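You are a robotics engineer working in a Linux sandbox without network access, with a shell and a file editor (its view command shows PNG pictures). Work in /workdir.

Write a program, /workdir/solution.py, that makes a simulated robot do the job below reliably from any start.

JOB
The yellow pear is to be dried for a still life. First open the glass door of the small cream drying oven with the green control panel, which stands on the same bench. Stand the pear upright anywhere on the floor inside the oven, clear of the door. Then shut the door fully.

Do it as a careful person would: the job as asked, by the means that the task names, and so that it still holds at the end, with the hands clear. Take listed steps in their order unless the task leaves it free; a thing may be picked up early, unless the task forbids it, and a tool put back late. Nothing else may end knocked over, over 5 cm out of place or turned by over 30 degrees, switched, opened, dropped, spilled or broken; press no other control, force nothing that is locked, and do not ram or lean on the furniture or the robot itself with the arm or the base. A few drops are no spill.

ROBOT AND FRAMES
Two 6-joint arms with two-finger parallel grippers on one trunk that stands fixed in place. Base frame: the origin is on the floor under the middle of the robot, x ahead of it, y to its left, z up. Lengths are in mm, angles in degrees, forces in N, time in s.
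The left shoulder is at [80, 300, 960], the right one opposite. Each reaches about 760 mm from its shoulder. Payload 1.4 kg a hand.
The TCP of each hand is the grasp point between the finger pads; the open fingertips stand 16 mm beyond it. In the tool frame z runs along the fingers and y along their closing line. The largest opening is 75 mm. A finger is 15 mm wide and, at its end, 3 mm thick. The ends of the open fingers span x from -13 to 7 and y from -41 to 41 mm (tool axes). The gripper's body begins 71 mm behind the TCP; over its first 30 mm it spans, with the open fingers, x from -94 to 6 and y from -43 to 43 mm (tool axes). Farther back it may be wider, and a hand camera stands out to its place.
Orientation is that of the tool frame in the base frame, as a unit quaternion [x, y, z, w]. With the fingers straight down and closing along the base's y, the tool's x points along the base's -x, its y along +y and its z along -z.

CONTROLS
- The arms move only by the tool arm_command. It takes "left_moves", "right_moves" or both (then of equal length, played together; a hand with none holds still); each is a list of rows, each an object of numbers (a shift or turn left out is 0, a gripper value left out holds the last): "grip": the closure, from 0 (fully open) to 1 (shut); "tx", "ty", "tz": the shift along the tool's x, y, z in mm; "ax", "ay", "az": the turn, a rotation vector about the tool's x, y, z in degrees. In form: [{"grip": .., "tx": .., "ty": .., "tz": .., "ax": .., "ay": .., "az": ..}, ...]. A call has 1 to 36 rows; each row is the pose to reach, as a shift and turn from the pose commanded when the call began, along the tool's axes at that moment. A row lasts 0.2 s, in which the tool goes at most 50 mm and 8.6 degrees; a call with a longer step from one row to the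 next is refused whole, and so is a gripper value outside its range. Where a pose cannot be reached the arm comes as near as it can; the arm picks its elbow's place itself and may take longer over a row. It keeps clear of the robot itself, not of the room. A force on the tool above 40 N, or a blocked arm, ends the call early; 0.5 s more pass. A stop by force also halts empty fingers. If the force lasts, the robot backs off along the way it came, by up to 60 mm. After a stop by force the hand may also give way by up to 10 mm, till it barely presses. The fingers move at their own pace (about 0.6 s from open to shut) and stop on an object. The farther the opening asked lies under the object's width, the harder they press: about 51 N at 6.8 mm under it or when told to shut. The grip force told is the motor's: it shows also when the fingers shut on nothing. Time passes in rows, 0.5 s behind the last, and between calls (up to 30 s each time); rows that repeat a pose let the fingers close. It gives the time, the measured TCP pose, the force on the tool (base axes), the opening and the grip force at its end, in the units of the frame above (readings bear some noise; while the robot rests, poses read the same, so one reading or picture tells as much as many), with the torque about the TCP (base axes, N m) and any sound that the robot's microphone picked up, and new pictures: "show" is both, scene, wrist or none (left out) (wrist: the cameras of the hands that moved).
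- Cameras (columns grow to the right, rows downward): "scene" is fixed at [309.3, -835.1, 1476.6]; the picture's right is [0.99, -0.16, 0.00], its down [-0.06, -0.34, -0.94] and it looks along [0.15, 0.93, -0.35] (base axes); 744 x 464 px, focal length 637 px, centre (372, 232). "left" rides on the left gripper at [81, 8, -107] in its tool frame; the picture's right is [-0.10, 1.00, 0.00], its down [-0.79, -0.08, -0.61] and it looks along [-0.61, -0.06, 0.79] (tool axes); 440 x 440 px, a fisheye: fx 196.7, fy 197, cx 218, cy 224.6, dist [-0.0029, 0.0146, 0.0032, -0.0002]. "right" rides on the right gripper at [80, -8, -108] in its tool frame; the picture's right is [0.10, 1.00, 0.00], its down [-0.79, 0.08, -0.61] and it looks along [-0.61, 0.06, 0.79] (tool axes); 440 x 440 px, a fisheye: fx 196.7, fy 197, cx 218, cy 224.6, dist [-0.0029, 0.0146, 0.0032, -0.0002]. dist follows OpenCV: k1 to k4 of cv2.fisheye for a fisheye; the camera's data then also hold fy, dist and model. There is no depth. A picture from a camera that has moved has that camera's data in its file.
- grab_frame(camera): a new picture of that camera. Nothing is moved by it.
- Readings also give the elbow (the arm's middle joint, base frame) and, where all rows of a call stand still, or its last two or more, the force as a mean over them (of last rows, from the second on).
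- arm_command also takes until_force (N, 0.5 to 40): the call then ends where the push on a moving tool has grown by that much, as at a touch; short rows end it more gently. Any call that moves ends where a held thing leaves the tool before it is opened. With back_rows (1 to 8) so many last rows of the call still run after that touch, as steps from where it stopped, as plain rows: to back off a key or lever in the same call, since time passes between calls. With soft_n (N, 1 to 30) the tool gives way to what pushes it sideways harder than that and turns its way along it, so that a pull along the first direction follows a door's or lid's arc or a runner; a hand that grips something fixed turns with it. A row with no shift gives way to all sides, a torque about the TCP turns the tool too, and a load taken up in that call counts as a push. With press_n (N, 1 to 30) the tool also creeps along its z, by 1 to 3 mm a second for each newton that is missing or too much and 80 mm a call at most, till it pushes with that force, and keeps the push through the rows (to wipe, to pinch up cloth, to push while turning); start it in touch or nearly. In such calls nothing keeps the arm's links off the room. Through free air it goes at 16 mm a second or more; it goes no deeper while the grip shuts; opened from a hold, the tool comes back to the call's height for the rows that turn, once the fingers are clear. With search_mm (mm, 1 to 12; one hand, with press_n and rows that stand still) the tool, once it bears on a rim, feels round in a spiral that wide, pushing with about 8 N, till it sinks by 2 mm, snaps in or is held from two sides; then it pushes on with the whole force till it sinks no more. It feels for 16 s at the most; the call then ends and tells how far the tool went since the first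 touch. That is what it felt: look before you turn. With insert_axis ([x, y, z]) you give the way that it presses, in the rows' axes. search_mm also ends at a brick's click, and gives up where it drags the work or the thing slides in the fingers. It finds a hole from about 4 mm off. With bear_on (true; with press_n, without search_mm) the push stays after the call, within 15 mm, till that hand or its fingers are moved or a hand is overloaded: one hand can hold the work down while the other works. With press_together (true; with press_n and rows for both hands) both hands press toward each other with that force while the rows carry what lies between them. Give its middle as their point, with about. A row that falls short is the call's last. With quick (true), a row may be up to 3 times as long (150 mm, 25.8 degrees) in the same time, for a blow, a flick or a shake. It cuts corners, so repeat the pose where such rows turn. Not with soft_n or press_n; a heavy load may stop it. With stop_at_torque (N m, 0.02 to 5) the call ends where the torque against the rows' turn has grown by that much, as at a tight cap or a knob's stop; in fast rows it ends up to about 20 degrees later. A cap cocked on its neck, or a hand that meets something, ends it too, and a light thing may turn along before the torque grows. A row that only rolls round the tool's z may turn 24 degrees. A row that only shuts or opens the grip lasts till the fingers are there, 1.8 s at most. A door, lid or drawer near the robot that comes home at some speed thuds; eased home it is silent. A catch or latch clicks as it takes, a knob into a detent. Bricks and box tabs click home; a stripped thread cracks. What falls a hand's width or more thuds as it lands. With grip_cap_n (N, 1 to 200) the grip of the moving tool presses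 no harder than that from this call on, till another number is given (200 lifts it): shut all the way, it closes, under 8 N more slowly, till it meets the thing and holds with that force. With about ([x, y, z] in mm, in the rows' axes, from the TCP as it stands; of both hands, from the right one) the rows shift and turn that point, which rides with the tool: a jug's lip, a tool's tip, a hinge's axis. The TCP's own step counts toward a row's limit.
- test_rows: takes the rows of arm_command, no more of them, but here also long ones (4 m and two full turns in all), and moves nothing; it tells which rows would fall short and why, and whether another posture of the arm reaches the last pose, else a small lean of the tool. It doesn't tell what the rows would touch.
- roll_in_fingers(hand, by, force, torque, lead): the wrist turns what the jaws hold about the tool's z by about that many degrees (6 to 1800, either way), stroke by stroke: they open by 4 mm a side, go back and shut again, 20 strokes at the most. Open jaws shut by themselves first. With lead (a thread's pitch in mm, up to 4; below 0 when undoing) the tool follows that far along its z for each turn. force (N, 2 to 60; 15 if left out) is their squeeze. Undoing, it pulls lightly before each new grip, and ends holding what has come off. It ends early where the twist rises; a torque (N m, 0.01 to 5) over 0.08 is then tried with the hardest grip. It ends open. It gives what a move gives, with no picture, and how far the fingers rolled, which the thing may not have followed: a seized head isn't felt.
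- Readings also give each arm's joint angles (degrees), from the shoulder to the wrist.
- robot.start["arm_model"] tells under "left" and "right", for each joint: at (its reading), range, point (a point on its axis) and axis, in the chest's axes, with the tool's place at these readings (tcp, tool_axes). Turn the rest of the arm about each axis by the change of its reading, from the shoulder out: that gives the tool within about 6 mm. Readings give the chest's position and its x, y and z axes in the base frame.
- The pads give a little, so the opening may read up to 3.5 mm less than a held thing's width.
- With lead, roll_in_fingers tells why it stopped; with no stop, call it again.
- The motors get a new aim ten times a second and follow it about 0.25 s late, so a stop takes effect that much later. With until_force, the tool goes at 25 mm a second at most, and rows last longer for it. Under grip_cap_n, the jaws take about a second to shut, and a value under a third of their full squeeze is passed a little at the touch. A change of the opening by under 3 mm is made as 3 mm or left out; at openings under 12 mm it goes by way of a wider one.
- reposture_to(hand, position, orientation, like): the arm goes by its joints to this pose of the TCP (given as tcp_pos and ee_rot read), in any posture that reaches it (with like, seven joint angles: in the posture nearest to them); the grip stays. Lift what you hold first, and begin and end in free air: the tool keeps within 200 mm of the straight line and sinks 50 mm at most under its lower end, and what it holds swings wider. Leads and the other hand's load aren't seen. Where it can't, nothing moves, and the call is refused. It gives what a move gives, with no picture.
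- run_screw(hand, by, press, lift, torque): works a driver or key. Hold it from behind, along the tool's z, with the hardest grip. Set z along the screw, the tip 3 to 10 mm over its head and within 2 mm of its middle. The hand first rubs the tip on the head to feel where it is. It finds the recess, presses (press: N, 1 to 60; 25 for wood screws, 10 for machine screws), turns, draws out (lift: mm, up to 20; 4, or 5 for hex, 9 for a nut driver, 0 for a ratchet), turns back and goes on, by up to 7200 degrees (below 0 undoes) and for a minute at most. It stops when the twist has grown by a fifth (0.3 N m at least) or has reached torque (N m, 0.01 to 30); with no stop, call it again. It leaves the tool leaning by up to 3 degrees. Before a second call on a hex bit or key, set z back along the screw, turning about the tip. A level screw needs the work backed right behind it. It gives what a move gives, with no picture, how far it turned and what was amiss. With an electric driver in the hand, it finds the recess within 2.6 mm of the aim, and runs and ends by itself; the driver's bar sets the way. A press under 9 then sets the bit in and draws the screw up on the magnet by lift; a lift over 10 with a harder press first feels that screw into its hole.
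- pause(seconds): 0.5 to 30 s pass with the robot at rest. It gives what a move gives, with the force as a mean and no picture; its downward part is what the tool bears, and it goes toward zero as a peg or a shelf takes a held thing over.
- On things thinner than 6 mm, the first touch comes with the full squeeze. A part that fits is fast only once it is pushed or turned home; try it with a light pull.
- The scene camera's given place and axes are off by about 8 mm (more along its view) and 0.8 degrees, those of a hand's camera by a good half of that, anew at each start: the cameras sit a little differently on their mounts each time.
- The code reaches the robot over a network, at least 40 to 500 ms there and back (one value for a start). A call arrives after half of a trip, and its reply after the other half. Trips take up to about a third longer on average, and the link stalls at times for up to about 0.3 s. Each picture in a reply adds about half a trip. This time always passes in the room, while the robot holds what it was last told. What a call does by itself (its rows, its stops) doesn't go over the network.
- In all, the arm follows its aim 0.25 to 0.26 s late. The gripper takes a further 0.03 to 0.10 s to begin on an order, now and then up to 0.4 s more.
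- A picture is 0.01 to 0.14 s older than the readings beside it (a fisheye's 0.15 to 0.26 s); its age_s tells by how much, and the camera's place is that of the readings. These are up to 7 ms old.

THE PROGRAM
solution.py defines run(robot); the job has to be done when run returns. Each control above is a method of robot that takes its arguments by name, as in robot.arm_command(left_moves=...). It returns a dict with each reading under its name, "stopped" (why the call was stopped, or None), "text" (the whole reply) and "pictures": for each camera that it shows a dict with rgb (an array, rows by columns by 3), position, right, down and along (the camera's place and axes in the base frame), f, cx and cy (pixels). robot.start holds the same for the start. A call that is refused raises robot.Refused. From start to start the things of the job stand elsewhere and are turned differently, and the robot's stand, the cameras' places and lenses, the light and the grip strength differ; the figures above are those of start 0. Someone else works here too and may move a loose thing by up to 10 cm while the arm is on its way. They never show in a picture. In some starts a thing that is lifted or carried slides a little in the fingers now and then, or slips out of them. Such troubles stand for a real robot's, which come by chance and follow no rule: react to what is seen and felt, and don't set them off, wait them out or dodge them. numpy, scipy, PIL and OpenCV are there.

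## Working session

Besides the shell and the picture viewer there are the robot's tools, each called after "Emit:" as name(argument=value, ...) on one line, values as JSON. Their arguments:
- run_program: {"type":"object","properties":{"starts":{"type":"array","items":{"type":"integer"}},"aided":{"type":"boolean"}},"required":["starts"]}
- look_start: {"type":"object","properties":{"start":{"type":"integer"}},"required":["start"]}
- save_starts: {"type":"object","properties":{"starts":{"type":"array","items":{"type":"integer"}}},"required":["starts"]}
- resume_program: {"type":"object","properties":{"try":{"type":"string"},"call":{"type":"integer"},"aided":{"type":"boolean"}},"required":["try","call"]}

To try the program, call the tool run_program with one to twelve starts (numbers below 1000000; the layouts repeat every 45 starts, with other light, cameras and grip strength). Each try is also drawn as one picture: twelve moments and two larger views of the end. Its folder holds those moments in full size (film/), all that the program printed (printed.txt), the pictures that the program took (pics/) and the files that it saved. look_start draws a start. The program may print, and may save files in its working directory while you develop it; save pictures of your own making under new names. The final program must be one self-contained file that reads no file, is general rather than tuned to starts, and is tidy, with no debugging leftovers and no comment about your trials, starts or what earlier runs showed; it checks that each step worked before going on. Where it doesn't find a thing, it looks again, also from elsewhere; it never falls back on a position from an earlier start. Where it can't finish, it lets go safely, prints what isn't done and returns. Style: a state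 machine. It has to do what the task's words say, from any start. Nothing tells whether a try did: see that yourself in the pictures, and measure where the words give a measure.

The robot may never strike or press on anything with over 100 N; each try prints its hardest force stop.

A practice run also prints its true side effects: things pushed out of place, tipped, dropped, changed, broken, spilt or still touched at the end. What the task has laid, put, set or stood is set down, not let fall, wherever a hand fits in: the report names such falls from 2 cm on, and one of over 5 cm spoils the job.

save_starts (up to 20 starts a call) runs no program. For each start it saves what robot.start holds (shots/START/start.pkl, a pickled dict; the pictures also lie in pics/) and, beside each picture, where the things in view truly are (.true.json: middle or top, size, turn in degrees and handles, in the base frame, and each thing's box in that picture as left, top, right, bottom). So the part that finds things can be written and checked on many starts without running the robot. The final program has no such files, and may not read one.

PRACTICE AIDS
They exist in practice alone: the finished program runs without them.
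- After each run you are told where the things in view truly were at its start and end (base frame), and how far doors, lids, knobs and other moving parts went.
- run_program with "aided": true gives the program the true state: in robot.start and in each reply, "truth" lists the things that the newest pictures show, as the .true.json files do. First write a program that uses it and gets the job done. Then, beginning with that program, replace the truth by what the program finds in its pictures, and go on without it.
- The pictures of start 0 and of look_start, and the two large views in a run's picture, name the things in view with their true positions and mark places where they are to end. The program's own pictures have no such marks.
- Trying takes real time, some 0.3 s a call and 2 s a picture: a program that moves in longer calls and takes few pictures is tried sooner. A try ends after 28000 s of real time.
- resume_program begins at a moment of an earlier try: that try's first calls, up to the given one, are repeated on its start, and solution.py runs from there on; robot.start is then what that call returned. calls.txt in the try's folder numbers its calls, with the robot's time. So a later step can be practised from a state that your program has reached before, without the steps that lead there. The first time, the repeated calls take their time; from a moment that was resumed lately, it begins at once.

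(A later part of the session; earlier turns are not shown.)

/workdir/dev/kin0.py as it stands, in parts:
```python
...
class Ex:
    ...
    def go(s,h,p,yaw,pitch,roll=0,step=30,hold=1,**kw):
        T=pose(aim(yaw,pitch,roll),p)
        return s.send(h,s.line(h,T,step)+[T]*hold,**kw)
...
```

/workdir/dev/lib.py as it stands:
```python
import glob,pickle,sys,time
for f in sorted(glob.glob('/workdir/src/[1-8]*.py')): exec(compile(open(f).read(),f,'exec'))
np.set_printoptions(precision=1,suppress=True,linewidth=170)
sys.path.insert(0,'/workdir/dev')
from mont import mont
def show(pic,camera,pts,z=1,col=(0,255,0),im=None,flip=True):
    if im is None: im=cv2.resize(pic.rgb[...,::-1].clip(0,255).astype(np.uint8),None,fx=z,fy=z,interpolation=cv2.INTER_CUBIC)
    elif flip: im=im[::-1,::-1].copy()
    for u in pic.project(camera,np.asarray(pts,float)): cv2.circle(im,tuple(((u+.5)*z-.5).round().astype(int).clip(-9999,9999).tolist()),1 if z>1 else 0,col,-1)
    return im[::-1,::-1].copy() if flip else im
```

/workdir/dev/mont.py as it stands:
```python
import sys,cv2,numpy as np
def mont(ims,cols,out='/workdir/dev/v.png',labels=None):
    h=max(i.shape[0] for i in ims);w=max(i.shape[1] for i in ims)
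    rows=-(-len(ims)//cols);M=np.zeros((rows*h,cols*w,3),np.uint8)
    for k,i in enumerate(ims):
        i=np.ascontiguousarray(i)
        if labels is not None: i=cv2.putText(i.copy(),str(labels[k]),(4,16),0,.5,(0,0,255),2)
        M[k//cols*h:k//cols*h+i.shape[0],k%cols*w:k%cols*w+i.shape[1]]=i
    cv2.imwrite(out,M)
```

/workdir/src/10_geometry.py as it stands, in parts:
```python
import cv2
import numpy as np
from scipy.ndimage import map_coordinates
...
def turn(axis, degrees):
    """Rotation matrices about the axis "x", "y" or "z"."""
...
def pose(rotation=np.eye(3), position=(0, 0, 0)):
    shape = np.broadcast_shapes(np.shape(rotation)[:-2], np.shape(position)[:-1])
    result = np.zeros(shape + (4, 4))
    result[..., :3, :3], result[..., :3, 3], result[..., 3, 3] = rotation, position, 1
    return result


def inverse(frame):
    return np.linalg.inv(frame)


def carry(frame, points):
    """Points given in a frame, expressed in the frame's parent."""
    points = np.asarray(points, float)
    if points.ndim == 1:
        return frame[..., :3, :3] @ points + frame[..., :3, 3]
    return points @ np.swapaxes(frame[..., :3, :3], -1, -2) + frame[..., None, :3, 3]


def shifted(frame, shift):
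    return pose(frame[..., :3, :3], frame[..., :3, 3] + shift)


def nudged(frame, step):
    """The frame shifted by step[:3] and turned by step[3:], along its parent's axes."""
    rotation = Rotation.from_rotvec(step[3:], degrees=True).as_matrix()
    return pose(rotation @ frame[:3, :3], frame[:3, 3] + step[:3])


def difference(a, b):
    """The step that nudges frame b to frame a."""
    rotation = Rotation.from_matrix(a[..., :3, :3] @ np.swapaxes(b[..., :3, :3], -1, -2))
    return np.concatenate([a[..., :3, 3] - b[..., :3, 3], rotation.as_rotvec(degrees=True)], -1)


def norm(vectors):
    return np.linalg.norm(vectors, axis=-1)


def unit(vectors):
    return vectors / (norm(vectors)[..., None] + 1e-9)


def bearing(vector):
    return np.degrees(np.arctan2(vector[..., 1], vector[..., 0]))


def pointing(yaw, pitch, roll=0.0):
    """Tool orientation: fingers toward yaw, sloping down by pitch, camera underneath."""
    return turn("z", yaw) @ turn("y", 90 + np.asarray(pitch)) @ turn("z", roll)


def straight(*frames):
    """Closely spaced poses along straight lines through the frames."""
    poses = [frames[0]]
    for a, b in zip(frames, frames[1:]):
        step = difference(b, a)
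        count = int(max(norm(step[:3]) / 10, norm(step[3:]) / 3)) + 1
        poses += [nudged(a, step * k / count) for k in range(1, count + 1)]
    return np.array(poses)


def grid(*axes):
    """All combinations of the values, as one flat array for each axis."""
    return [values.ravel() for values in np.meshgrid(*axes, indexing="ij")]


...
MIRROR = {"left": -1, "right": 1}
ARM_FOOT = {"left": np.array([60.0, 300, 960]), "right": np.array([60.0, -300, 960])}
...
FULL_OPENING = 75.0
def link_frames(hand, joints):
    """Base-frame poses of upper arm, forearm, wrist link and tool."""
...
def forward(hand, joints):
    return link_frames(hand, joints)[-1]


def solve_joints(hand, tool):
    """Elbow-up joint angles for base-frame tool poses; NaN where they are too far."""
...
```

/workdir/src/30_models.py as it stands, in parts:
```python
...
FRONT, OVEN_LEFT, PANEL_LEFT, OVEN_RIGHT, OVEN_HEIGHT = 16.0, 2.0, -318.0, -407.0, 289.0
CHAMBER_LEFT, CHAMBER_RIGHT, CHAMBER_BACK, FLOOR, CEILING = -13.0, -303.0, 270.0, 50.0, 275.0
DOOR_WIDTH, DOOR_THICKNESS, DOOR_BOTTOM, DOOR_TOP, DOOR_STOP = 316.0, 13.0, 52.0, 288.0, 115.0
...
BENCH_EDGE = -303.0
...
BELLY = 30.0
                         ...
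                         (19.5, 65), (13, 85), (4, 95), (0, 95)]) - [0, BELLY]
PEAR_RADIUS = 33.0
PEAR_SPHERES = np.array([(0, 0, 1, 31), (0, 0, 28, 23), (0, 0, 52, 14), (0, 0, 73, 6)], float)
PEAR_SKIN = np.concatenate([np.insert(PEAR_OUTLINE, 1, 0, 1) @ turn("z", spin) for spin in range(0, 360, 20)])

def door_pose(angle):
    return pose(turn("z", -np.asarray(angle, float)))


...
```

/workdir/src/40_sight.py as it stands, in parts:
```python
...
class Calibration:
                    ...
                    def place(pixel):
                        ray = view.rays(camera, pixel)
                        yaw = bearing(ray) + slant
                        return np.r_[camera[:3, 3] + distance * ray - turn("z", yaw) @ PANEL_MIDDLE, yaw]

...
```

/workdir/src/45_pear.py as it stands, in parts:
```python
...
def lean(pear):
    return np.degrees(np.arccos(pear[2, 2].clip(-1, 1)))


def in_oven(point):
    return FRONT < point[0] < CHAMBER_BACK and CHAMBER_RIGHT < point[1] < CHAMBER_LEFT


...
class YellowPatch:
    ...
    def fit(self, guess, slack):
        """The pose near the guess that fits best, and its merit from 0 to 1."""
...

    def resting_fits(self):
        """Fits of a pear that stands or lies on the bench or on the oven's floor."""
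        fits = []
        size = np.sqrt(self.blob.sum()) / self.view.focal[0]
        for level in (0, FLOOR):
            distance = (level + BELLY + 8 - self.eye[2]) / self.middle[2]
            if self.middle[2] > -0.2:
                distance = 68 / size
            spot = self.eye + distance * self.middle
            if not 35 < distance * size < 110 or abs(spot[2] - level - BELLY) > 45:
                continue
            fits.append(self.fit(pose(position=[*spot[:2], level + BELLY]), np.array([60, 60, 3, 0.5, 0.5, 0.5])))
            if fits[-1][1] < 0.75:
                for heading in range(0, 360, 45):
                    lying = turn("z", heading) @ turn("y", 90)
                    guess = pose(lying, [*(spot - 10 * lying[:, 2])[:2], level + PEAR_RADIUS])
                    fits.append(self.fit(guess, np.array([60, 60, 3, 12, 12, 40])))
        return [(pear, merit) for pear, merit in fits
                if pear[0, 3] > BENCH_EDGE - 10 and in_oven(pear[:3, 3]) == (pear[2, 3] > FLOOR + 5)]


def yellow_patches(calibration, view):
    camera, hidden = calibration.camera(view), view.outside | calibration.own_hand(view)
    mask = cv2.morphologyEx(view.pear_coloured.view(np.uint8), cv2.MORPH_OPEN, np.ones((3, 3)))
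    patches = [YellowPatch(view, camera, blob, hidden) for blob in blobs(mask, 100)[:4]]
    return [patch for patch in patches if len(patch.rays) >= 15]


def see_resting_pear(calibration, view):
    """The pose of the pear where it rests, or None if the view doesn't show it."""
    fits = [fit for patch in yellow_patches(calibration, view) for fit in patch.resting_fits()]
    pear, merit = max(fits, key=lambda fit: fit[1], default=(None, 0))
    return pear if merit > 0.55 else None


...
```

```bash
cd /workdir && python - <<'EOF'
p='src/45_pear.py';s=open(p).read()
a=s.index("    def resting_fits");b=s.index("def yellow_patches")
s=s[:a]+'''    def resting_fit(self):
        """The best fit of a pear that stands or lies on the bench or on the oven's floor."""
        best = None, 0
        distance = PEAR_SIZE * self.view.focal[0] / np.sqrt(self.blob.sum())
        for level in (0, FLOOR):
            steep = self.middle[2] < -0.2
            reach = (level + BELLY + 8 - self.eye[2]) / self.middle[2] if steep else distance
            spot = self.eye + reach * self.middle
            on_level = in_oven(spot + 40 * X_AXIS) if level else BENCH_EDGE - 40 < spot[0] < FRONT + 40
            if not (on_level and 0.55 < reach / distance < 1.5 and abs(spot[2] - level - BELLY) < 45):
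                continue
            guesses = [(pose(position=[*spot[:2], level + BELLY]), [60, 60, 3, 0.5, 0.5, 0.5])]
            for heading in range(0, 360, 45):
                lying = turn("z", heading) @ turn("y", 90)
                guesses.append((pose(lying, [*(spot - 10 * lying[:, 2])[:2], level + PEAR_RADIUS]),
                                [60, 60, 3, 12, 12, 40]))
            for guess, slack in guesses:
                pear, merit = self.fit(guess, np.array(slack))
                if merit > best[1] and in_oven(pear[:3, 3]) == (level > 0):
                    best = pear, merit
                if best[1] > 0.75 and lean(best[0]) < 10:
                    return best
        return best


'''+s[b:]
s=s.replace("fits = [fit for patch in yellow_patches(calibration, view) for fit in patch.resting_fits()]","fits = [patch.resting_fit() for patch in yellow_patches(calibration, view)]")
open(p,'w').write(s)
p='src/30_models.py';s=open(p).read()
s=s.replace("PEAR_RADIUS = 33.0\n","PEAR_RADIUS = 33.0\nPEAR_SIZE = 68.0  # the root of the area that it shows\n")
open(p,'w').write(s)
EOF
cat > src/50_room.py <<'EOF'


# ------------------------------------------------------------- keeping clear

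# Spheres (x, y, z, radius) that cover the robot's parts, each in its link's frame.
FINGER_SPHERES = np.array([(0.5, 1, 11, 5), (0, 3, -3, 6), (-13, 3, -3, 6), (-2, 5, -20, 8), (-24, 5, -20, 8),
                           (-4, 9, -40, 11), (-35, 8, -40, 11), (-6, 12, -58, 13), (-45, 10, -56, 13),
                           (-80, 8, -58, 13)], float)
HAND_SPHERES = np.array([(x, y, -89, 21) for x in (-75, -44, -13) for y in (-32, 0, 32)]
                        + [(-44, 0, z, 35) for z in (-125, -160, -195)]
                        + [(x, 0, -117, 10) for x in (5, 25, 45, 65)], float)
CAMERA_SPHERE = np.array([88.0, -8, -116, 18])
WRIST_SPHERES = np.array([(0, 0, 0, 38), (-62, 0, 70, 42), (-30, 0, 35, 35)], float)
FOREARM_SPHERES = np.array([(0, 0, 0, 48)] + [(-60, 0, z, 38) for z in range(0, 245, 40)], float)
UPPER_SPHERES = np.array([(0, 0, z, 42) for z in range(20, 264, 50)], float)

# Boxes (low corner, high corner): in the oven's frame, the door's and the base frame.
BENCH_BOXES = np.array([
    [(BENCH_EDGE, -2000, -70), (600, 2000, 0)],
    [(BENCH_EDGE - 25, -2000, -900), (600, 2000, -70)],                          # drawers
    [(FRONT, OVEN_RIGHT, 0), (316, OVEN_LEFT, FLOOR)],
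    [(FRONT, OVEN_RIGHT, CEILING), (316, OVEN_LEFT, OVEN_HEIGHT)],
    [(FRONT, CHAMBER_LEFT, 0), (316, OVEN_LEFT, OVEN_HEIGHT)],
    [(FRONT, OVEN_RIGHT, 0), (316, CHAMBER_RIGHT, OVEN_HEIGHT)],
    [(CHAMBER_BACK, OVEN_RIGHT, 0), (316, OVEN_LEFT, OVEN_HEIGHT)],
    [(-10, -395, 65), (FRONT, -335, 200)],                                       # controls
    [(-150, 230, 0), (400, 700, 150)],                                           # neighbours on the bench
    [(-200, -1000, 0), (400, -630, 450)]])
DOOR_BOXES = np.array([[(0, -DOOR_WIDTH, DOOR_BOTTOM), (DOOR_THICKNESS, 0, DOOR_TOP)],
                       [(-41, -301, 115), (0, -291, 225)]])
TRUNK_BOXES = np.array([[(-70, -480, 0), (180, 480, 900)], [(-65, -40, 0), (15, 40, 1900)]], float)


def placed(frame, spheres):
    points = carry(frame, spheres[:, :3])
    return np.concatenate([points, np.broadcast_to(spheres[:, 3:], points.shape[:-1] + (1,))], -1)


def box_gaps(spheres, frame, boxes):
    """The distance of each sphere from the nearest box."""
    points = carry(inverse(frame), spheres[..., :3]).astype(np.float32)
    gaps = []
    for low, high in boxes.astype(np.float32):
        x, y, z = (np.maximum(low[k] - points[..., k], points[..., k] - high[k]) for k in range(3))
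        outside = np.sqrt(np.maximum(x, 0) ** 2 + np.maximum(y, 0) ** 2 + np.maximum(z, 0) ** 2)
        gaps.append(outside + np.minimum(np.maximum(np.maximum(x, y), z), 0))
    return np.min(gaps, 0) - spheres[..., 3]


def sphere_gaps(spheres, others):
    """The distance of each sphere from the nearest of the others."""
    return np.min([norm(spheres[..., :3] - other[..., None, :3]) - other[..., None, 3]
                   for other in np.moveaxis(others, -2, 0)], 0) - spheres[..., 3]


def arm_spheres(hand, joints, opening):
    """The spheres of the fingers, the hand, the forearm and the upper arm, in the base frame."""
    upper, fore, wrist, tool = link_frames(hand, joints)
    finger = FINGER_SPHERES + [0, opening / 2, 0, 0]
    body = np.vstack([HAND_SPHERES, CAMERA_SPHERE * [1, MIRROR[hand], 1, 1]])
    return (placed(tool, np.vstack([finger, finger * [1, -1, 1, 1]])),
            np.concatenate([placed(tool, body), placed(wrist, WRIST_SPHERES)], -2),
            placed(fore, FOREARM_SPHERES), placed(upper, UPPER_SPHERES))


class Space(NamedTuple):
    """What one arm has to keep clear of. Its fingers may be meant to touch the
    "door" or the "pear"; held is the pear's pose in the tool frame."""

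    hand: str
    oven: np.ndarray
    other_arm: np.ndarray
    opening: float
    door: float
    pear: np.ndarray = None
    held: np.ndarray = None
    touching: str = ""

    def joints(self, tools):
        return solve_joints(self.hand, self.oven @ tools)

    def leeway(self, tools):
        """For each tool pose, the least gap in mm; a degree to a joint's limit counts as 5 mm."""
        joints = self.joints(tools)
        leeway = 5 * np.nan_to_num(np.minimum(joints - JOINT_LOW, JOINT_HIGH - joints).min(-1), nan=-20) + 10
        valid = leeway > 0
        if valid.any():
            door = np.broadcast_to(self.door, valid.shape)[valid]
            leeway[valid] = np.minimum(leeway[valid], self.gaps(joints[valid], door))
        return leeway

    def gaps(self, joints, door):
        fingers, hand, forearm, upper_arm = arm_spheres(self.hand, joints, self.opening)
        parts = [fingers, hand, forearm]
        if self.held is not None:
            parts.append(placed(forward(self.hand, joints) @ self.held, PEAR_SPHERES))
        moving, count = np.concatenate(parts, -2), fingers.shape[-2]
        everything = np.concatenate([moving, upper_arm], -2)
        from_door = box_gaps(everything, self.oven @ door_pose(door), DOOR_BOXES)
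        from_door[:, :count] += 15 * (self.touching == "door")
        gaps = [from_door, box_gaps(everything, self.oven, BENCH_BOXES),
                box_gaps(moving, np.eye(4), TRUNK_BOXES) - 10,
                sphere_gaps(moving, self.other_arm) - 20, sphere_gaps(hand, upper_arm) - 10]
        if self.pear is not None:
            near = moving[:, count:] if self.touching == "pear" else moving
            gaps.append(sphere_gaps(near, placed(self.oven @ self.pear, PEAR_SPHERES)))
        return np.concatenate(gaps, -1).min(-1)

    def route(self, start, goal, headroom=200, margin=22):
        """Tool poses from start to goal through free air, or None. The way keeps the
        margin where the ends allow it, and rises over them by the headroom at most."""
        random = np.random.default_rng(0)
        direct = straight(start, goal)
        ends = direct[[0, -1]]
        near_ends = self.leeway(ends) - 1.5

        def free(tools):
            away = norm(tools[:, None, :3, 3] - ends[:, :3, 3])
            return self.leeway(tools) >= np.minimum(margin, (near_ends + 0.12 * away).min(1))

        if free(direct).all():
            return direct
        vias = []
        for _ in range(600):
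            via = direct[int(random.uniform(-0.3, 1.3).__mul__(len(direct))).__index__() if False else 0]
            vias.append(via)
        return None
EOF
```

```text
(no output)
```

```bash
cd /workdir && python - <<'EOF'
p='src/10_geometry.py';s=open(p).read()
s=s.replace("import cv2\n","from typing import NamedTuple\n\nimport cv2\n",1)
s=s.replace('''    rotation = Rotation.from_rotvec(step[3:], degrees=True).as_matrix()
    return pose(rotation @ frame[:3, :3], frame[:3, 3] + step[:3])
''','''    rotation = Rotation.from_rotvec(step[..., 3:], degrees=True).as_matrix()
    return pose(rotation @ frame[..., :3, :3], frame[..., :3, 3] + step[..., :3])
''')
s=s.replace('''    poses = [frames[0]]
    for a, b in zip(frames, frames[1:]):
        step = difference(b, a)
        count = int(max(norm(step[:3]) / 10, norm(step[3:]) / 3)) + 1
        poses += [nudged(a, step * k / count) for k in range(1, count + 1)]
    return np.array(poses)
''','''    poses = [frames[0][None]]
    for a, b in zip(frames, frames[1:]):
        step = difference(b, a)
        count = int(extent(step) / 12) + 1
        poses.append(nudged(a, step * np.arange(1, count + 1)[:, None] / count))
    return np.concatenate(poses)
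''')
s=s.replace('''def unit(vectors):''','''def extent(steps):
    """The size of a step in mm, with a degree counted as 5.5 mm."""
    return np.maximum(norm(steps[..., :3]), 5.5 * norm(steps[..., 3:]))


def unit(vectors):''')
s=s.replace('''def straight(*frames):''','''def backed(tool, distance):
    """The tool drawn back along its fingers."""
    return shifted(tool, -distance * tool[..., :3, 2])


def straight(*frames):''')
open(p,'w').write(s)

p='src/50_room.py';s=open(p).read()
s=s.replace('''                       [(-41, -301, 115), (0, -291, 225)]])''','''                       [(-41, -301, 118), (-31, -291, 222)],                     # the handle and its posts
                       [(-41, -301, 118), (0, -291, 132)], [(-41, -301, 208), (0, -291, 222)]])''')
s=s.replace('''        from_door[:, :count] += 15 * (self.touching == "door")
''','''        if self.touching == "door":
            from_door[:, :count] += np.tile((FINGER_SPHERES[:, 2] + 20).clip(0, 25), 2)
''')
a=s.index("    def route(")
s=s[:a]+'''    def route(self, start, goal, headroom=200, margin=22):
        """Tool poses from start to goal through free air, or None. The way keeps the
        margin where the ends allow it, and rises over them by the headroom at most."""
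        direct = straight(start, goal)
        ends = direct[[0, -1]]
        at_ends = self.leeway(ends) - 1.5

        def free(tools):
            away = norm(tools[:, None, :3, 3] - ends[:, :3, 3])
            return self.leeway(tools) >= np.minimum(margin, (at_ends + 0.1 * away).min(1))

        def passable(tools):
            return (abs(np.diff(self.joints(tools), axis=0)) < 12).all() and free(tools).all()

        if passable(direct):
            return direct
        random = np.random.default_rng(0)
        shares = random.uniform(-0.3, 1.3, 1500).clip(0, 1)
        steps = random.normal(0, [150, 150, 130, 0, 0, 35], (1500, 6)) * random.uniform(0.2, 1, (1500, 1))
        vias = nudged(direct[(shares * (len(direct) - 1)).astype(int)], steps)
        vias[:, 2, 3] = vias[:, 2, 3].clip(ends[:, 2, 3].min(), ends[:, 2, 3].max() + headroom)
        nodes = np.concatenate([ends, vias[free(vias)][:160]])
        costs = np.array([extent(difference(nodes, node)) + 50 for node in nodes])
        checked = set()
        for _ in range(900):
            distances, previous = dijkstra(costs, indices=1, return_predecessors=True)
            if np.isinf(distances[0]):
                break
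            chain = [0]
            while chain[-1] != 1:
                chain.append(previous[chain[-1]])
            for a, b in set(zip(chain, chain[1:])) - checked:
                if not passable(straight(nodes[a], nodes[b])):
                    costs[a, b] = costs[b, a] = 0
                    break
                checked.add((a, b))
            else:
                return straight(*nodes[chain])
        return None
'''
open(p,'w').write(s)
EOF
cat > src/60_plans.py <<'EOF'


# --------------------------------------------------------------------- plans

LEAST_LEEWAY = 8.0
HANDLE_OPENING = 40.0


class Contact(NamedTuple):
    """A way for the fingers to move the door."""

    spot: tuple       # x and y on the door
    heights: tuple
    facing: float     # the fingers' yaw when square to the door
    tip: float        # how far beyond the TCP the fingers touch
    opening: float


PULL_HANDLE = Contact(tuple(HANDLE[:2]), (165, 180), 0, 0, HANDLE_OPENING)
PUSH_OUTSIDE = Contact((-5, -290), (95, 255), 0, 11, 0)
PUSH_INSIDE = Contact((DOOR_THICKNESS + 5, -285), (150, 255), 180, 11, 0)


class Stroke(NamedTuple):
    """One hand's move with the door: the tool's poses for a row of door angles."""

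    hand: str
    contact: Contact
    angles: np.ndarray
    tools: np.ndarray
    cost: float


def off_the_door(contact, angles, tools):
    """The tool's poses before it touches the door and after it has let go."""
    if contact is PULL_HANDLE:
        return backed(tools, 45)
    return shifted(backed(tools, 12), -25 * turn("z", contact.facing - angles)[..., 0])


def plan_stroke(space, contact, start, goal):
    """The stroke that takes the door farthest from start toward goal, or None.
    The hand keeps its slope and swivels about the contact as the door turns."""
    angles = np.linspace(start, goal, int(abs(goal - start) / 4) + 2)
    swivels, slopes = np.arange(-72, 73, 6.0), (5, 15, 25, 38)
    shape = len(angles), len(slopes) * len(contact.heights), len(swivels)
    angle, slope, height, swivel = grid(angles, slopes, contact.heights, swivels)
    spots = np.c_[np.tile(contact.spot, (len(angle), 1)), height]
    tools = backed(door_pose(angle) @ pose(pointing(contact.facing + swivel, slope), spots), contact.tip)
    space = space._replace(door=angle, opening=contact.opening, touching="door")
    touching, apart = (np.where(leeway >= LEAST_LEEWAY, np.exp(-leeway.clip(0) / 8), np.inf).reshape(shape)
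                       for leeway in (space.leeway(tools), space.leeway(off_the_door(contact, angle, tools))))
    touching += 0.03 * (swivel.reshape(shape) / 72) ** 2
    change = np.subtract.outer(swivels, swivels) / 6
    change = np.where(abs(change) <= 1, 0.01 * abs(change), np.inf)
    totals = [3 * apart[0] + touching[0]]
    for costs in touching[1:]:
        totals.append((totals[-1][:, None] + change).min(-1) + costs)
    ends = np.array(totals) + 3 * apart
    reached = np.flatnonzero(np.isfinite(ends).any((1, 2)))
    if len(reached) == 0 or reached[-1] == 0:
        return None
    last = reached[-1]
    style, index = np.unravel_index(ends[last].argmin(), shape[1:])
    chain = [index]
    for total in totals[last - 1::-1]:
        chain.insert(0, (total[style] + change[chain[0]]).argmin())
    tools = tools.reshape(shape + (4, 4))[np.arange(last + 1), style, chain]
    return Stroke(space.hand, contact, angles[:last + 1], tools, ends[last].min() / (last + 6))


def best_stroke(spaces, start, goal):
    """Of all strokes by either hand, the one that gets nearest to the goal most easily."""
    contacts = (PULL_HANDLE, PUSH_INSIDE) if goal > start else (PUSH_OUTSIDE,)
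    strokes = [plan_stroke(space, contact, start, goal) for space in spaces for contact in contacts]
    return min(filter(None, strokes), key=lambda stroke: abs(goal - stroke.angles[-1]) + 40 * stroke.cost,
               default=None)


# The hand holds the pear by its belly, with the fingers at one of these slopes to it.
SLOPES = np.arange(15, 46, 2.5)
STAND_OFF = 60.0
SWING_RADIUS = 368.0


def ease(space, tools):
    """How well the open hand fits at these poses round the pear's belly; under 0 if it doesn't."""
    space = space._replace(opening=FULL_OPENING, touching="pear")
    leeway = np.minimum(space.leeway(tools), space.leeway(backed(tools, STAND_OFF)))
    swivel = np.nan_to_num(space.joints(tools)[:, 4] - 90)
    return np.where(leeway >= LEAST_LEEWAY, 10 + np.minimum(leeway, 22) - (swivel / 25) ** 2, -1)


def best_by_slope(tools, merits):
    """For each slope, the best of its poses and that pose's merit."""
    merits = merits.reshape(len(SLOPES), -1)
    return tools.reshape(len(SLOPES), -1, 4, 4)[np.arange(len(SLOPES)), merits.argmax(1)], merits.max(1)


def picks(space, pear):
    slope, spin = grid(SLOPES, np.arange(0, 360, 7.5))
    tools = pear @ pose(pointing(spin, slope))
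    return best_by_slope(tools, ease(space._replace(pear=pear), tools))


def placings(space, spots, penalties):
    """Poses that stand the pear on one of the spots, where its belly is to be."""
    slope, index, swivel = grid(SLOPES, np.arange(len(spots)), np.arange(-45, 46, 15))
    ahead = bearing(spots - carry(inverse(space.oven), ARM_FOOT[space.hand]))
    tools = pose(pointing(ahead[index] + swivel, slope), spots[index])
    merits = ease(space._replace(pear=None), tools)
    return best_by_slope(tools, np.where(merits < 0, -1, np.maximum(merits - penalties[index], 0)))


def oven_placings(space):
    x, y = grid([66, 74, 82, 92], np.arange(-235, -74, 20))
    penalties = 0.2 * (92 - x) + 0.02 * abs(y + 158)
    return placings(space, np.c_[x, y, np.full(len(x), FLOOR + BELLY)], penalties)


def in_swing(points):
    return norm(points[..., :2]) < SWING_RADIUS


def bench_spots():
    """Spots on the bare bench before the oven that the door doesn't sweep."""
    x, y = grid(BENCH_EDGE + np.array([55, 70, 85, 105, 130]), np.arange(-385, -294, 30))
    spots = np.c_[x, y, np.full(len(x), BELLY)]
    return spots[norm(spots[:, :2]) > SWING_RADIUS + 20]


class Transfer(NamedTuple):
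    merit: float
    hand: str
    pick: np.ndarray
    place: np.ndarray


def best_transfer(spaces, pear, targets):
    """The best pick that goes with one of each hand's placings, or None."""
    transfers = []
    for space, (places, place_merits) in zip(spaces, targets):
        if place_merits.max() >= 0:
            tools, merits = picks(space, pear)
            merits = np.minimum(merits, place_merits) + 0.1 * np.sign(merits) * place_merits.clip(0)
            best = merits.argmax()
            transfers.append(Transfer(merits[best], space.hand, tools[best], places[best]))
    return max((each for each in transfers if each.merit >= 0), key=lambda each: each.merit, default=None)
EOF
cat > dev/t3.py <<'EOF'
from lib import *
STANDS={0:(684,278,0),16:(684,228,0),1:(684,-122,0),20:(684,478,0),18:(634,628,0),21:(751,-358,-45),6:(834,128,0)}
def rest(hand,oven):
    h=np.clip(bearing(carry(oven,(-100,-250,0))-ARM_FOOT[hand]),-45,45)
    return pose(turn('z',h),ARM_FOOT[hand])@pose(pointing(0,30),(230,0,160))
def spaces(k,door=0,pear=None):
    x,y,a=STANDS[k];oven=pose(turn('z',a),(x,y,880))
    sp={h:np.concatenate(arm_spheres(h,solve_joints(h,rest(h,oven)),75)) for h in MIRROR}
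    return [Space(h,oven,sp[o],75,door,pear) for h,o in (('left','right'),('right','left'))]
def ds(s):
    if s is None: return None
    yaw=bearing(s.tools[:,:3,2]);return f"{s.hand[0]} {'H' if s.contact is PULL_HANDLE else 'O' if s.contact is PUSH_OUTSIDE else 'I'} {s.angles[0]:.0f}->{s.angles[-1]:.0f} c{s.cost:.2f} z{s.tools[0,2,3]:.0f} p{slope(s.tools[0]):.0f} yaw {yaw[0]:.0f}..{yaw[-1]:.0f}"
slope=lambda T:-np.degrees(np.arcsin(T[2,2]))
if __name__=='__main__':
  for k in STANDS:
    pear=pose(position=(-225,-355,30));S=spaces(k,0,pear)
    print('stand',k,[float(s.leeway((inverse(s.oven)@rest(s.hand,s.oven))[None])[0].round()) for s in S])
    t=time.time();a=0
    for i in range(3):
        s=best_stroke(S,a,108);print('   open',ds(s),round(time.time()-t,1))
        if s is None or s.angles[-1]>107:break
        a=s.angles[-1]
    for G in (75,90,100,108):
        S=spaces(k,G,pear);t=time.time();T=[oven_placings(s) for s in S];tr=best_transfer(S,pear,T);t=time.time()-t
        print('  ',G,[float(m.max().round()) for _,m in T],tr and (round(float(tr.merit)),tr.hand,tr.place[:3,3],round(slope(tr.place),1),round(bearing(tr.place[:3,2])),round(bearing(tr.pick[:3,2]))),round(t,1),'| shut',ds(best_stroke([s._replace(pear=None) for s in S],G,0)))
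EOF
cd dev && python t3.py 2>&1 | sed 's/np.float64//g'
```

```text
stand 0 [79.0, 79.0]
   open l H 0->108 c0.14 z165 p5 yaw -6..-36 1.6
   75 [-1.0, -1.0] None 0.1 | shut l O 75->0 c0.04 z256 p5 yaw -57..0
   90 [25.0, -1.0] (27, 'left', array([  74., -155.,   80.]), (20.0), 1, -30) 0.2 | shut l O 90->0 c0.05 z256 p5 yaw -48..0
   100 [27.0, -1.0] (30, 'left', array([  82., -155.,   80.]), (20.0), -14, -30) 0.2 | shut l O 100->0 c0.08 z256 p5 yaw -46..0
   108 [27.0, -1.0] (30, 'left', array([  82., -155.,   80.]), (20.0), -14, -30) 0.2 | shut None
stand 16 [79.0, 79.0]
   open l H 0->108 c0.13 z165 p5 yaw -6..-36 1.7
   75 [-1.0, -1.0] None 0.1 | shut l O 75->0 c0.04 z256 p5 yaw -69..-24
   90 [-1.0, -1.0] None 0.1 | shut l O 90->0 c0.05 z256 p5 yaw -54..-24
   100 [25.0, -1.0] (27, 'left', array([  74., -135.,   80.]), (20.0), -17, -30) 0.1 | shut l O 100->0 c0.07 z256 p5 yaw -46..-24
   108 [25.0, -1.0] (27, 'left', array([  74., -135.,   80.]), (20.0), -17, -30) 0.1 | shut None
stand 1 [79.0, 79.0]
   open r H 0->93 c0.19 z165 p15 yaw -6..-21 1.1
   open r I 93->108 c0.03 z151 p5 yaw 69..66 1.3
   75 [-1.0, 28.0] (31, 'right', array([  92., -155.,   80.]), (20.0), 2, -22) 0.2 | shut r O 75->0 c0.06 z256 p5 yaw -27..0
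   90 [-1.0, 28.0] (31, 'right', array([  92., -155.,   80.]), (20.0), 2, -22) 0.2 | shut l O 90->51 c0.03 z256 p5 yaw -96..-57
   100 [-1.0, 28.0] (31, 'right', array([  92., -155.,   80.]), (20.0), 2, -22) 0.2 | shut l O 100->54 c0.03 z256 p5 yaw -100..-54
   108 [-1.0, 28.0] (31, 'right', array([  92., -155.,   80.]), (20.0), 2, -22) 0.3 | shut l O 108->54 c0.04 z256 p5 yaw -96..-54
stand 20 [79.0, 79.0]
   open l H 0->96 c0.15 z165 p5 yaw -6..-24 0.9
   open l I 96->108 c0.02 z151 p5 yaw 72..66 1.0
   75 [28.0, -1.0] (31, 'left', array([  92., -155.,   80.]), (20.0), 2, -22) 0.2 | shut l O 75->0 c0.06 z256 p5 yaw -27..0
   90 [28.0, -1.0] (31, 'left', array([  92., -155.,   80.]), (20.0), 2, -22) 0.2 | shut None
   100 [28.0, -1.0] (31, 'left', array([  92., -155.,   80.]), (20.0), 2, -22) 0.2 | shut None
   108 [28.0, -1.0] (31, 'left', array([  92., -155.,   80.]), (20.0), 2, -22) 0.2 | shut None
stand 18 [79.0, 79.0]
   open l H 0->85 c0.17 z165 p15 yaw 0..-13 0.8
   open l I 85->108 c0.03 z256 p5 yaw 89..66 1.0
   75 [28.0, -1.0] (31, 'left', array([  92., -155.,   80.]), (20.0), 0, -22) 0.4 | shut None
   90 [28.0, -1.0] (31, 'left', array([  92., -155.,   80.]), (20.0), 0, -22) 0.4 | shut None
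   100 [28.0, -1.0] (31, 'left', array([  92., -155.,   80.]), (20.0), 0, -22) 0.4 | shut None
   108 [28.0, -1.0] (31, 'left', array([  92., -155.,   80.]), (20.0), 0, -22) 0.4 | shut None
stand 21 [79.0, 79.0]
   open r H 0->73 c0.15 z165 p5 yaw -6..-1 0.9
   open r I 73->108 c0.03 z256 p5 yaw 101..66 1.2
   75 [-1.0, 27.0] (30, 'right', array([  92., -175.,   80.]), (20.0), 9, -15) 0.4 | shut l O 75->59 c0.06 z256 p5 yaw -39..-23
   90 [-1.0, 27.0] (30, 'right', array([  92., -175.,   80.]), (20.0), 9, -15) 0.4 | shut l O 90->59 c0.11 z256 p5 yaw -36..-23
   100 [-1.0, 27.0] (30, 'right', array([  92., -175.,   80.]), (20.0), 9, -15) 0.5 | shut None
   108 [-1.0, 27.0] (30, 'right', array([  92., -175.,   80.]), (20.0), 9, -15) 0.4 | shut None
stand 6 [79.0, 79.0]
   open None 0.9
   75 [-1.0, -1.0] None 0.0 | shut l O 75->39 c0.03 z256 p5 yaw -75..-39
   90 [-1.0, -1.0] None 0.0 | shut l O 90->39 c0.04 z256 p5 yaw -72..-33
   100 [-1.0, -1.0] None 0.0 | shut l O 100->38 c0.04 z256 p5 yaw -70..-38
   108 [-1.0, -1.0] None 0.0 | shut l O 108->39 c0.05 z256 p5 yaw -66..-39
```

```bash
cd /workdir && python - <<'EOF'
p='src/60_plans.py';s=open(p).read()
a=s.index("class Contact");b=s.index("# The hand holds the pear by its belly")
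s=s[:a]+'''class Stroke(NamedTuple):
    """One hand's move with the door: the tool's poses for a row of door angles."""

    hand: str
    angles: np.ndarray
    tools: np.ndarray
    cost: float


def plan_stroke(space, start, goal):
    """The stroke that takes the door by its handle farthest from start toward goal, or None.
    The hand keeps its slope and swivels about the handle's bar where the arm needs it."""
    angles = np.linspace(start, goal, int(abs(goal - start) / 3) + 2)
    swivels, slopes, heights = np.arange(-48, 101, 4.0), (5, 15, 25, 35), (160, 175)
    shape = len(angles), len(slopes) * len(heights), len(swivels)
    angle, slope, height, swivel = grid(angles, slopes, heights, swivels)
    spots = np.c_[np.tile(HANDLE[:2], (len(angle), 1)), height]
    tools = backed(door_pose(angle) @ pose(pointing(swivel, slope), spots), -HANDLE_DEPTH)
    space = space._replace(door=angle, opening=HANDLE_OPENING, touching="door")
    holding, apart = (np.where(leeway >= LEAST_LEEWAY, np.exp(-leeway.clip(0) / 8), np.inf).reshape(shape)
                      for leeway in (space.leeway(tools), space.leeway(backed(tools, HANDLE_STAND_OFF))))
    holding += 0.05 * (swivel.reshape(shape) / 90) ** 2
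    change = np.subtract.outer(swivels, swivels) / 4
    change = np.where(abs(change) <= 1, 0.02 * abs(change), np.inf)
    totals = [3 * apart[0] + holding[0]]
    for costs in holding[1:]:
        totals.append((totals[-1][:, None] + change).min(-1) + costs)
    ends = np.array(totals) + 3 * apart
    last = max(np.flatnonzero(np.isfinite(ends).any((1, 2))), default=0)
    if last == 0:
        return None
    style, index = np.unravel_index(ends[last].argmin(), shape[1:])
    chain = [index]
    for total in totals[last - 1::-1]:
        chain.insert(0, (total[style] + change[chain[0]]).argmin())
    tools = tools.reshape(shape + (4, 4))[np.arange(last + 1), style, chain]
    return Stroke(space.hand, angles[:last + 1], tools, ends[last].min() / (last + 6))


def best_stroke(spaces, start, goal):
    """Of the two hands' strokes, the one that gets nearest to the goal most easily."""
    strokes = filter(None, [plan_stroke(space, start, goal) for space in spaces])
    return min(strokes, key=lambda stroke: abs(goal - stroke.angles[-1]) + 40 * stroke.cost, default=None)


'''+s[b:]
s=s.replace("HANDLE_OPENING = 40.0\n","HANDLE_OPENING, HANDLE_DEPTH, HANDLE_STAND_OFF = 36.0, 3.0, 55.0\n")
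open(p,'w').write(s)
p='dev/t3.py';s=open(p).read()
s=s.replace(""" {'H' if s.contact is PULL_HANDLE else 'O' if s.contact is PUSH_OUTSIDE else 'I'}""","").replace("(75,90,100,108)","(80,90,100,108,115)")
open(p,'w').write(s)
EOF
cd dev && python t3.py 2>&1 | sed 's/np.float64//g' | cut -c1-150
```

```text
stand 0 [79.0, 79.0]
   open l 0->108 c0.20 z160 p5 yaw 0..-32 2.8
   80 [-1.0, -1.0] None 0.2 | shut l 80->0 c0.17 z160 p5 yaw -36..20
   90 [25.0, -1.0] (27, 'left', array([  74., -155.,   80.]), (20.0), 1, -30) 0.2 | shut l 90->0 c0.17 z160 p5 yaw -38..20
   100 [27.0, -1.0] (30, 'left', array([  82., -155.,   80.]), (20.0), -14, -30) 0.2 | shut l 100->0 c0.18 z160 p5 yaw -32..20
   108 [27.0, -1.0] (30, 'left', array([  82., -155.,   80.]), (20.0), -14, -30) 0.2 | shut l 108->0 c0.19 z160 p5 yaw -32..20
   115 [27.0, -1.0] (30, 'left', array([  82., -155.,   80.]), (20.0), -14, -30) 0.2 | shut l 115->0 c0.25 z159 p15 yaw -39..0
stand 16 [79.0, 79.0]
   open l 0->108 c0.19 z160 p5 yaw 0..-36 2.5
   80 [-1.0, -1.0] None 0.1 | shut l 80->0 c0.17 z160 p5 yaw -36..8
   90 [-1.0, -1.0] None 0.1 | shut l 90->0 c0.18 z160 p5 yaw -46..8
   100 [25.0, -1.0] (27, 'left', array([  74., -135.,   80.]), (20.0), -17, -30) 0.2 | shut l 100->0 c0.18 z160 p5 yaw -40..8
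   108 [25.0, -1.0] (27, 'left', array([  74., -135.,   80.]), (20.0), -17, -30) 0.2 | shut l 108->0 c0.19 z160 p5 yaw -36..8
   115 [25.0, -1.0] (27, 'left', array([  74., -135.,   80.]), (20.0), -17, -30) 0.1 | shut l 115->0 c0.20 z160 p5 yaw -39..8
stand 1 [79.0, 79.0]
   open r 0->93 c0.21 z175 p5 yaw 36..-17 2.4
   open l 93->108 c0.11 z160 p5 yaw -49..-64 2.7
   80 [-1.0, 28.0] (31, 'right', array([  92., -155.,   80.]), (20.0), 2, -22) 0.3 | shut r 80->0 c0.17 z160 p5 yaw -20..44
   90 [-1.0, 28.0] (31, 'right', array([  92., -155.,   80.]), (20.0), 2, -22) 0.3 | shut r 90->0 c0.18 z160 p5 yaw -18..44
   100 [-1.0, 28.0] (31, 'right', array([  92., -155.,   80.]), (20.0), 2, -22) 0.2 | shut l 100->41 c0.17 z160 p5 yaw -96..-53
   108 [-1.0, 28.0] (31, 'right', array([  92., -155.,   80.]), (20.0), 2, -22) 0.2 | shut l 108->41 c0.18 z160 p5 yaw -64..-53
   115 [-1.0, 28.0] (31, 'right', array([  92., -155.,   80.]), (20.0), 2, -22) 0.3 | shut l 115->41 c0.18 z175 p5 yaw -71..-53
stand 20 [79.0, 79.0]
   open l 0->99 c0.21 z160 p5 yaw 40..-23 1.8
   open None 1.9
   80 [28.0, -1.0] (31, 'left', array([  92., -155.,   80.]), (20.0), 2, -22) 0.3 | shut l 80->0 c0.17 z160 p5 yaw -20..44
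   90 [28.0, -1.0] (31, 'left', array([  92., -155.,   80.]), (20.0), 2, -22) 0.3 | shut l 90->0 c0.18 z160 p5 yaw -18..44
   100 [28.0, -1.0] (31, 'left', array([  92., -155.,   80.]), (20.0), 2, -22) 0.3 | shut l 100->0 c0.25 z159 p15 yaw -24..44
   108 [28.0, -1.0] (31, 'left', array([  92., -155.,   80.]), (20.0), 2, -22) 0.3 | shut None
   115 [28.0, -1.0] (31, 'left', array([  92., -155.,   80.]), (20.0), 2, -22) 0.3 | shut None
stand 18 [79.0, 79.0]
   open l 0->88 c0.25 z159 p15 yaw 0..-12 1.5
   open None 1.5
   80 [28.0, -1.0] (31, 'left', array([  92., -155.,   80.]), (20.0), 0, -22) 0.4 | shut l 80->0 c0.18 z160 p5 yaw -4..44
   90 [28.0, -1.0] (31, 'left', array([  92., -155.,   80.]), (20.0), 0, -22) 0.4 | shut None
   100 [28.0, -1.0] (31, 'left', array([  92., -155.,   80.]), (20.0), 0, -22) 0.4 | shut None
   108 [28.0, -1.0] (31, 'left', array([  92., -155.,   80.]), (20.0), 0, -22) 0.4 | shut None
   115 [28.0, -1.0] (31, 'left', array([  92., -155.,   80.]), (20.0), 0, -22) 0.4 | shut None
stand 21 [79.0, 79.0]
   open r 0->79 c0.22 z160 p5 yaw 32..-3 1.6
   open l 79->105 c0.17 z160 p5 yaw -31..-29 1.8
   open None 1.8
   80 [-1.0, 27.0] (30, 'right', array([  92., -175.,   80.]), (20.0), 9, -15) 0.4 | shut l 80->44 c0.14 z160 p5 yaw -36..-0
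   90 [-1.0, 27.0] (30, 'right', array([  92., -175.,   80.]), (20.0), 9, -15) 0.4 | shut l 90->44 c0.15 z160 p5 yaw -46..-4
   100 [-1.0, 27.0] (30, 'right', array([  92., -175.,   80.]), (20.0), 9, -15) 0.5 | shut l 100->44 c0.16 z160 p5 yaw -36..-0
   108 [-1.0, 27.0] (30, 'right', array([  92., -175.,   80.]), (20.0), 9, -15) 0.4 | shut None
   115 [-1.0, 27.0] (30, 'right', array([  92., -175.,   80.]), (20.0), 9, -15) 0.4 | shut None
stand 6 [79.0, 79.0]
   open None 1.9
   80 [-1.0, -1.0] None 0.0 | shut r 80->9 c0.26 z159 p15 yaw -8..31
   90 [-1.0, -1.0] None 0.0 | shut l 90->26 c0.17 z160 p5 yaw -46..-22
   100 [-1.0, -1.0] None 0.0 | shut l 100->26 c0.17 z160 p5 yaw -56..-22
   108 [-1.0, -1.0] None 0.0 | shut l 108->26 c0.18 z160 p5 yaw -60..-22
   115 [-1.0, -1.0] None 0.0 | shut l 115->27 c0.18 z160 p5 yaw -59..-23
```

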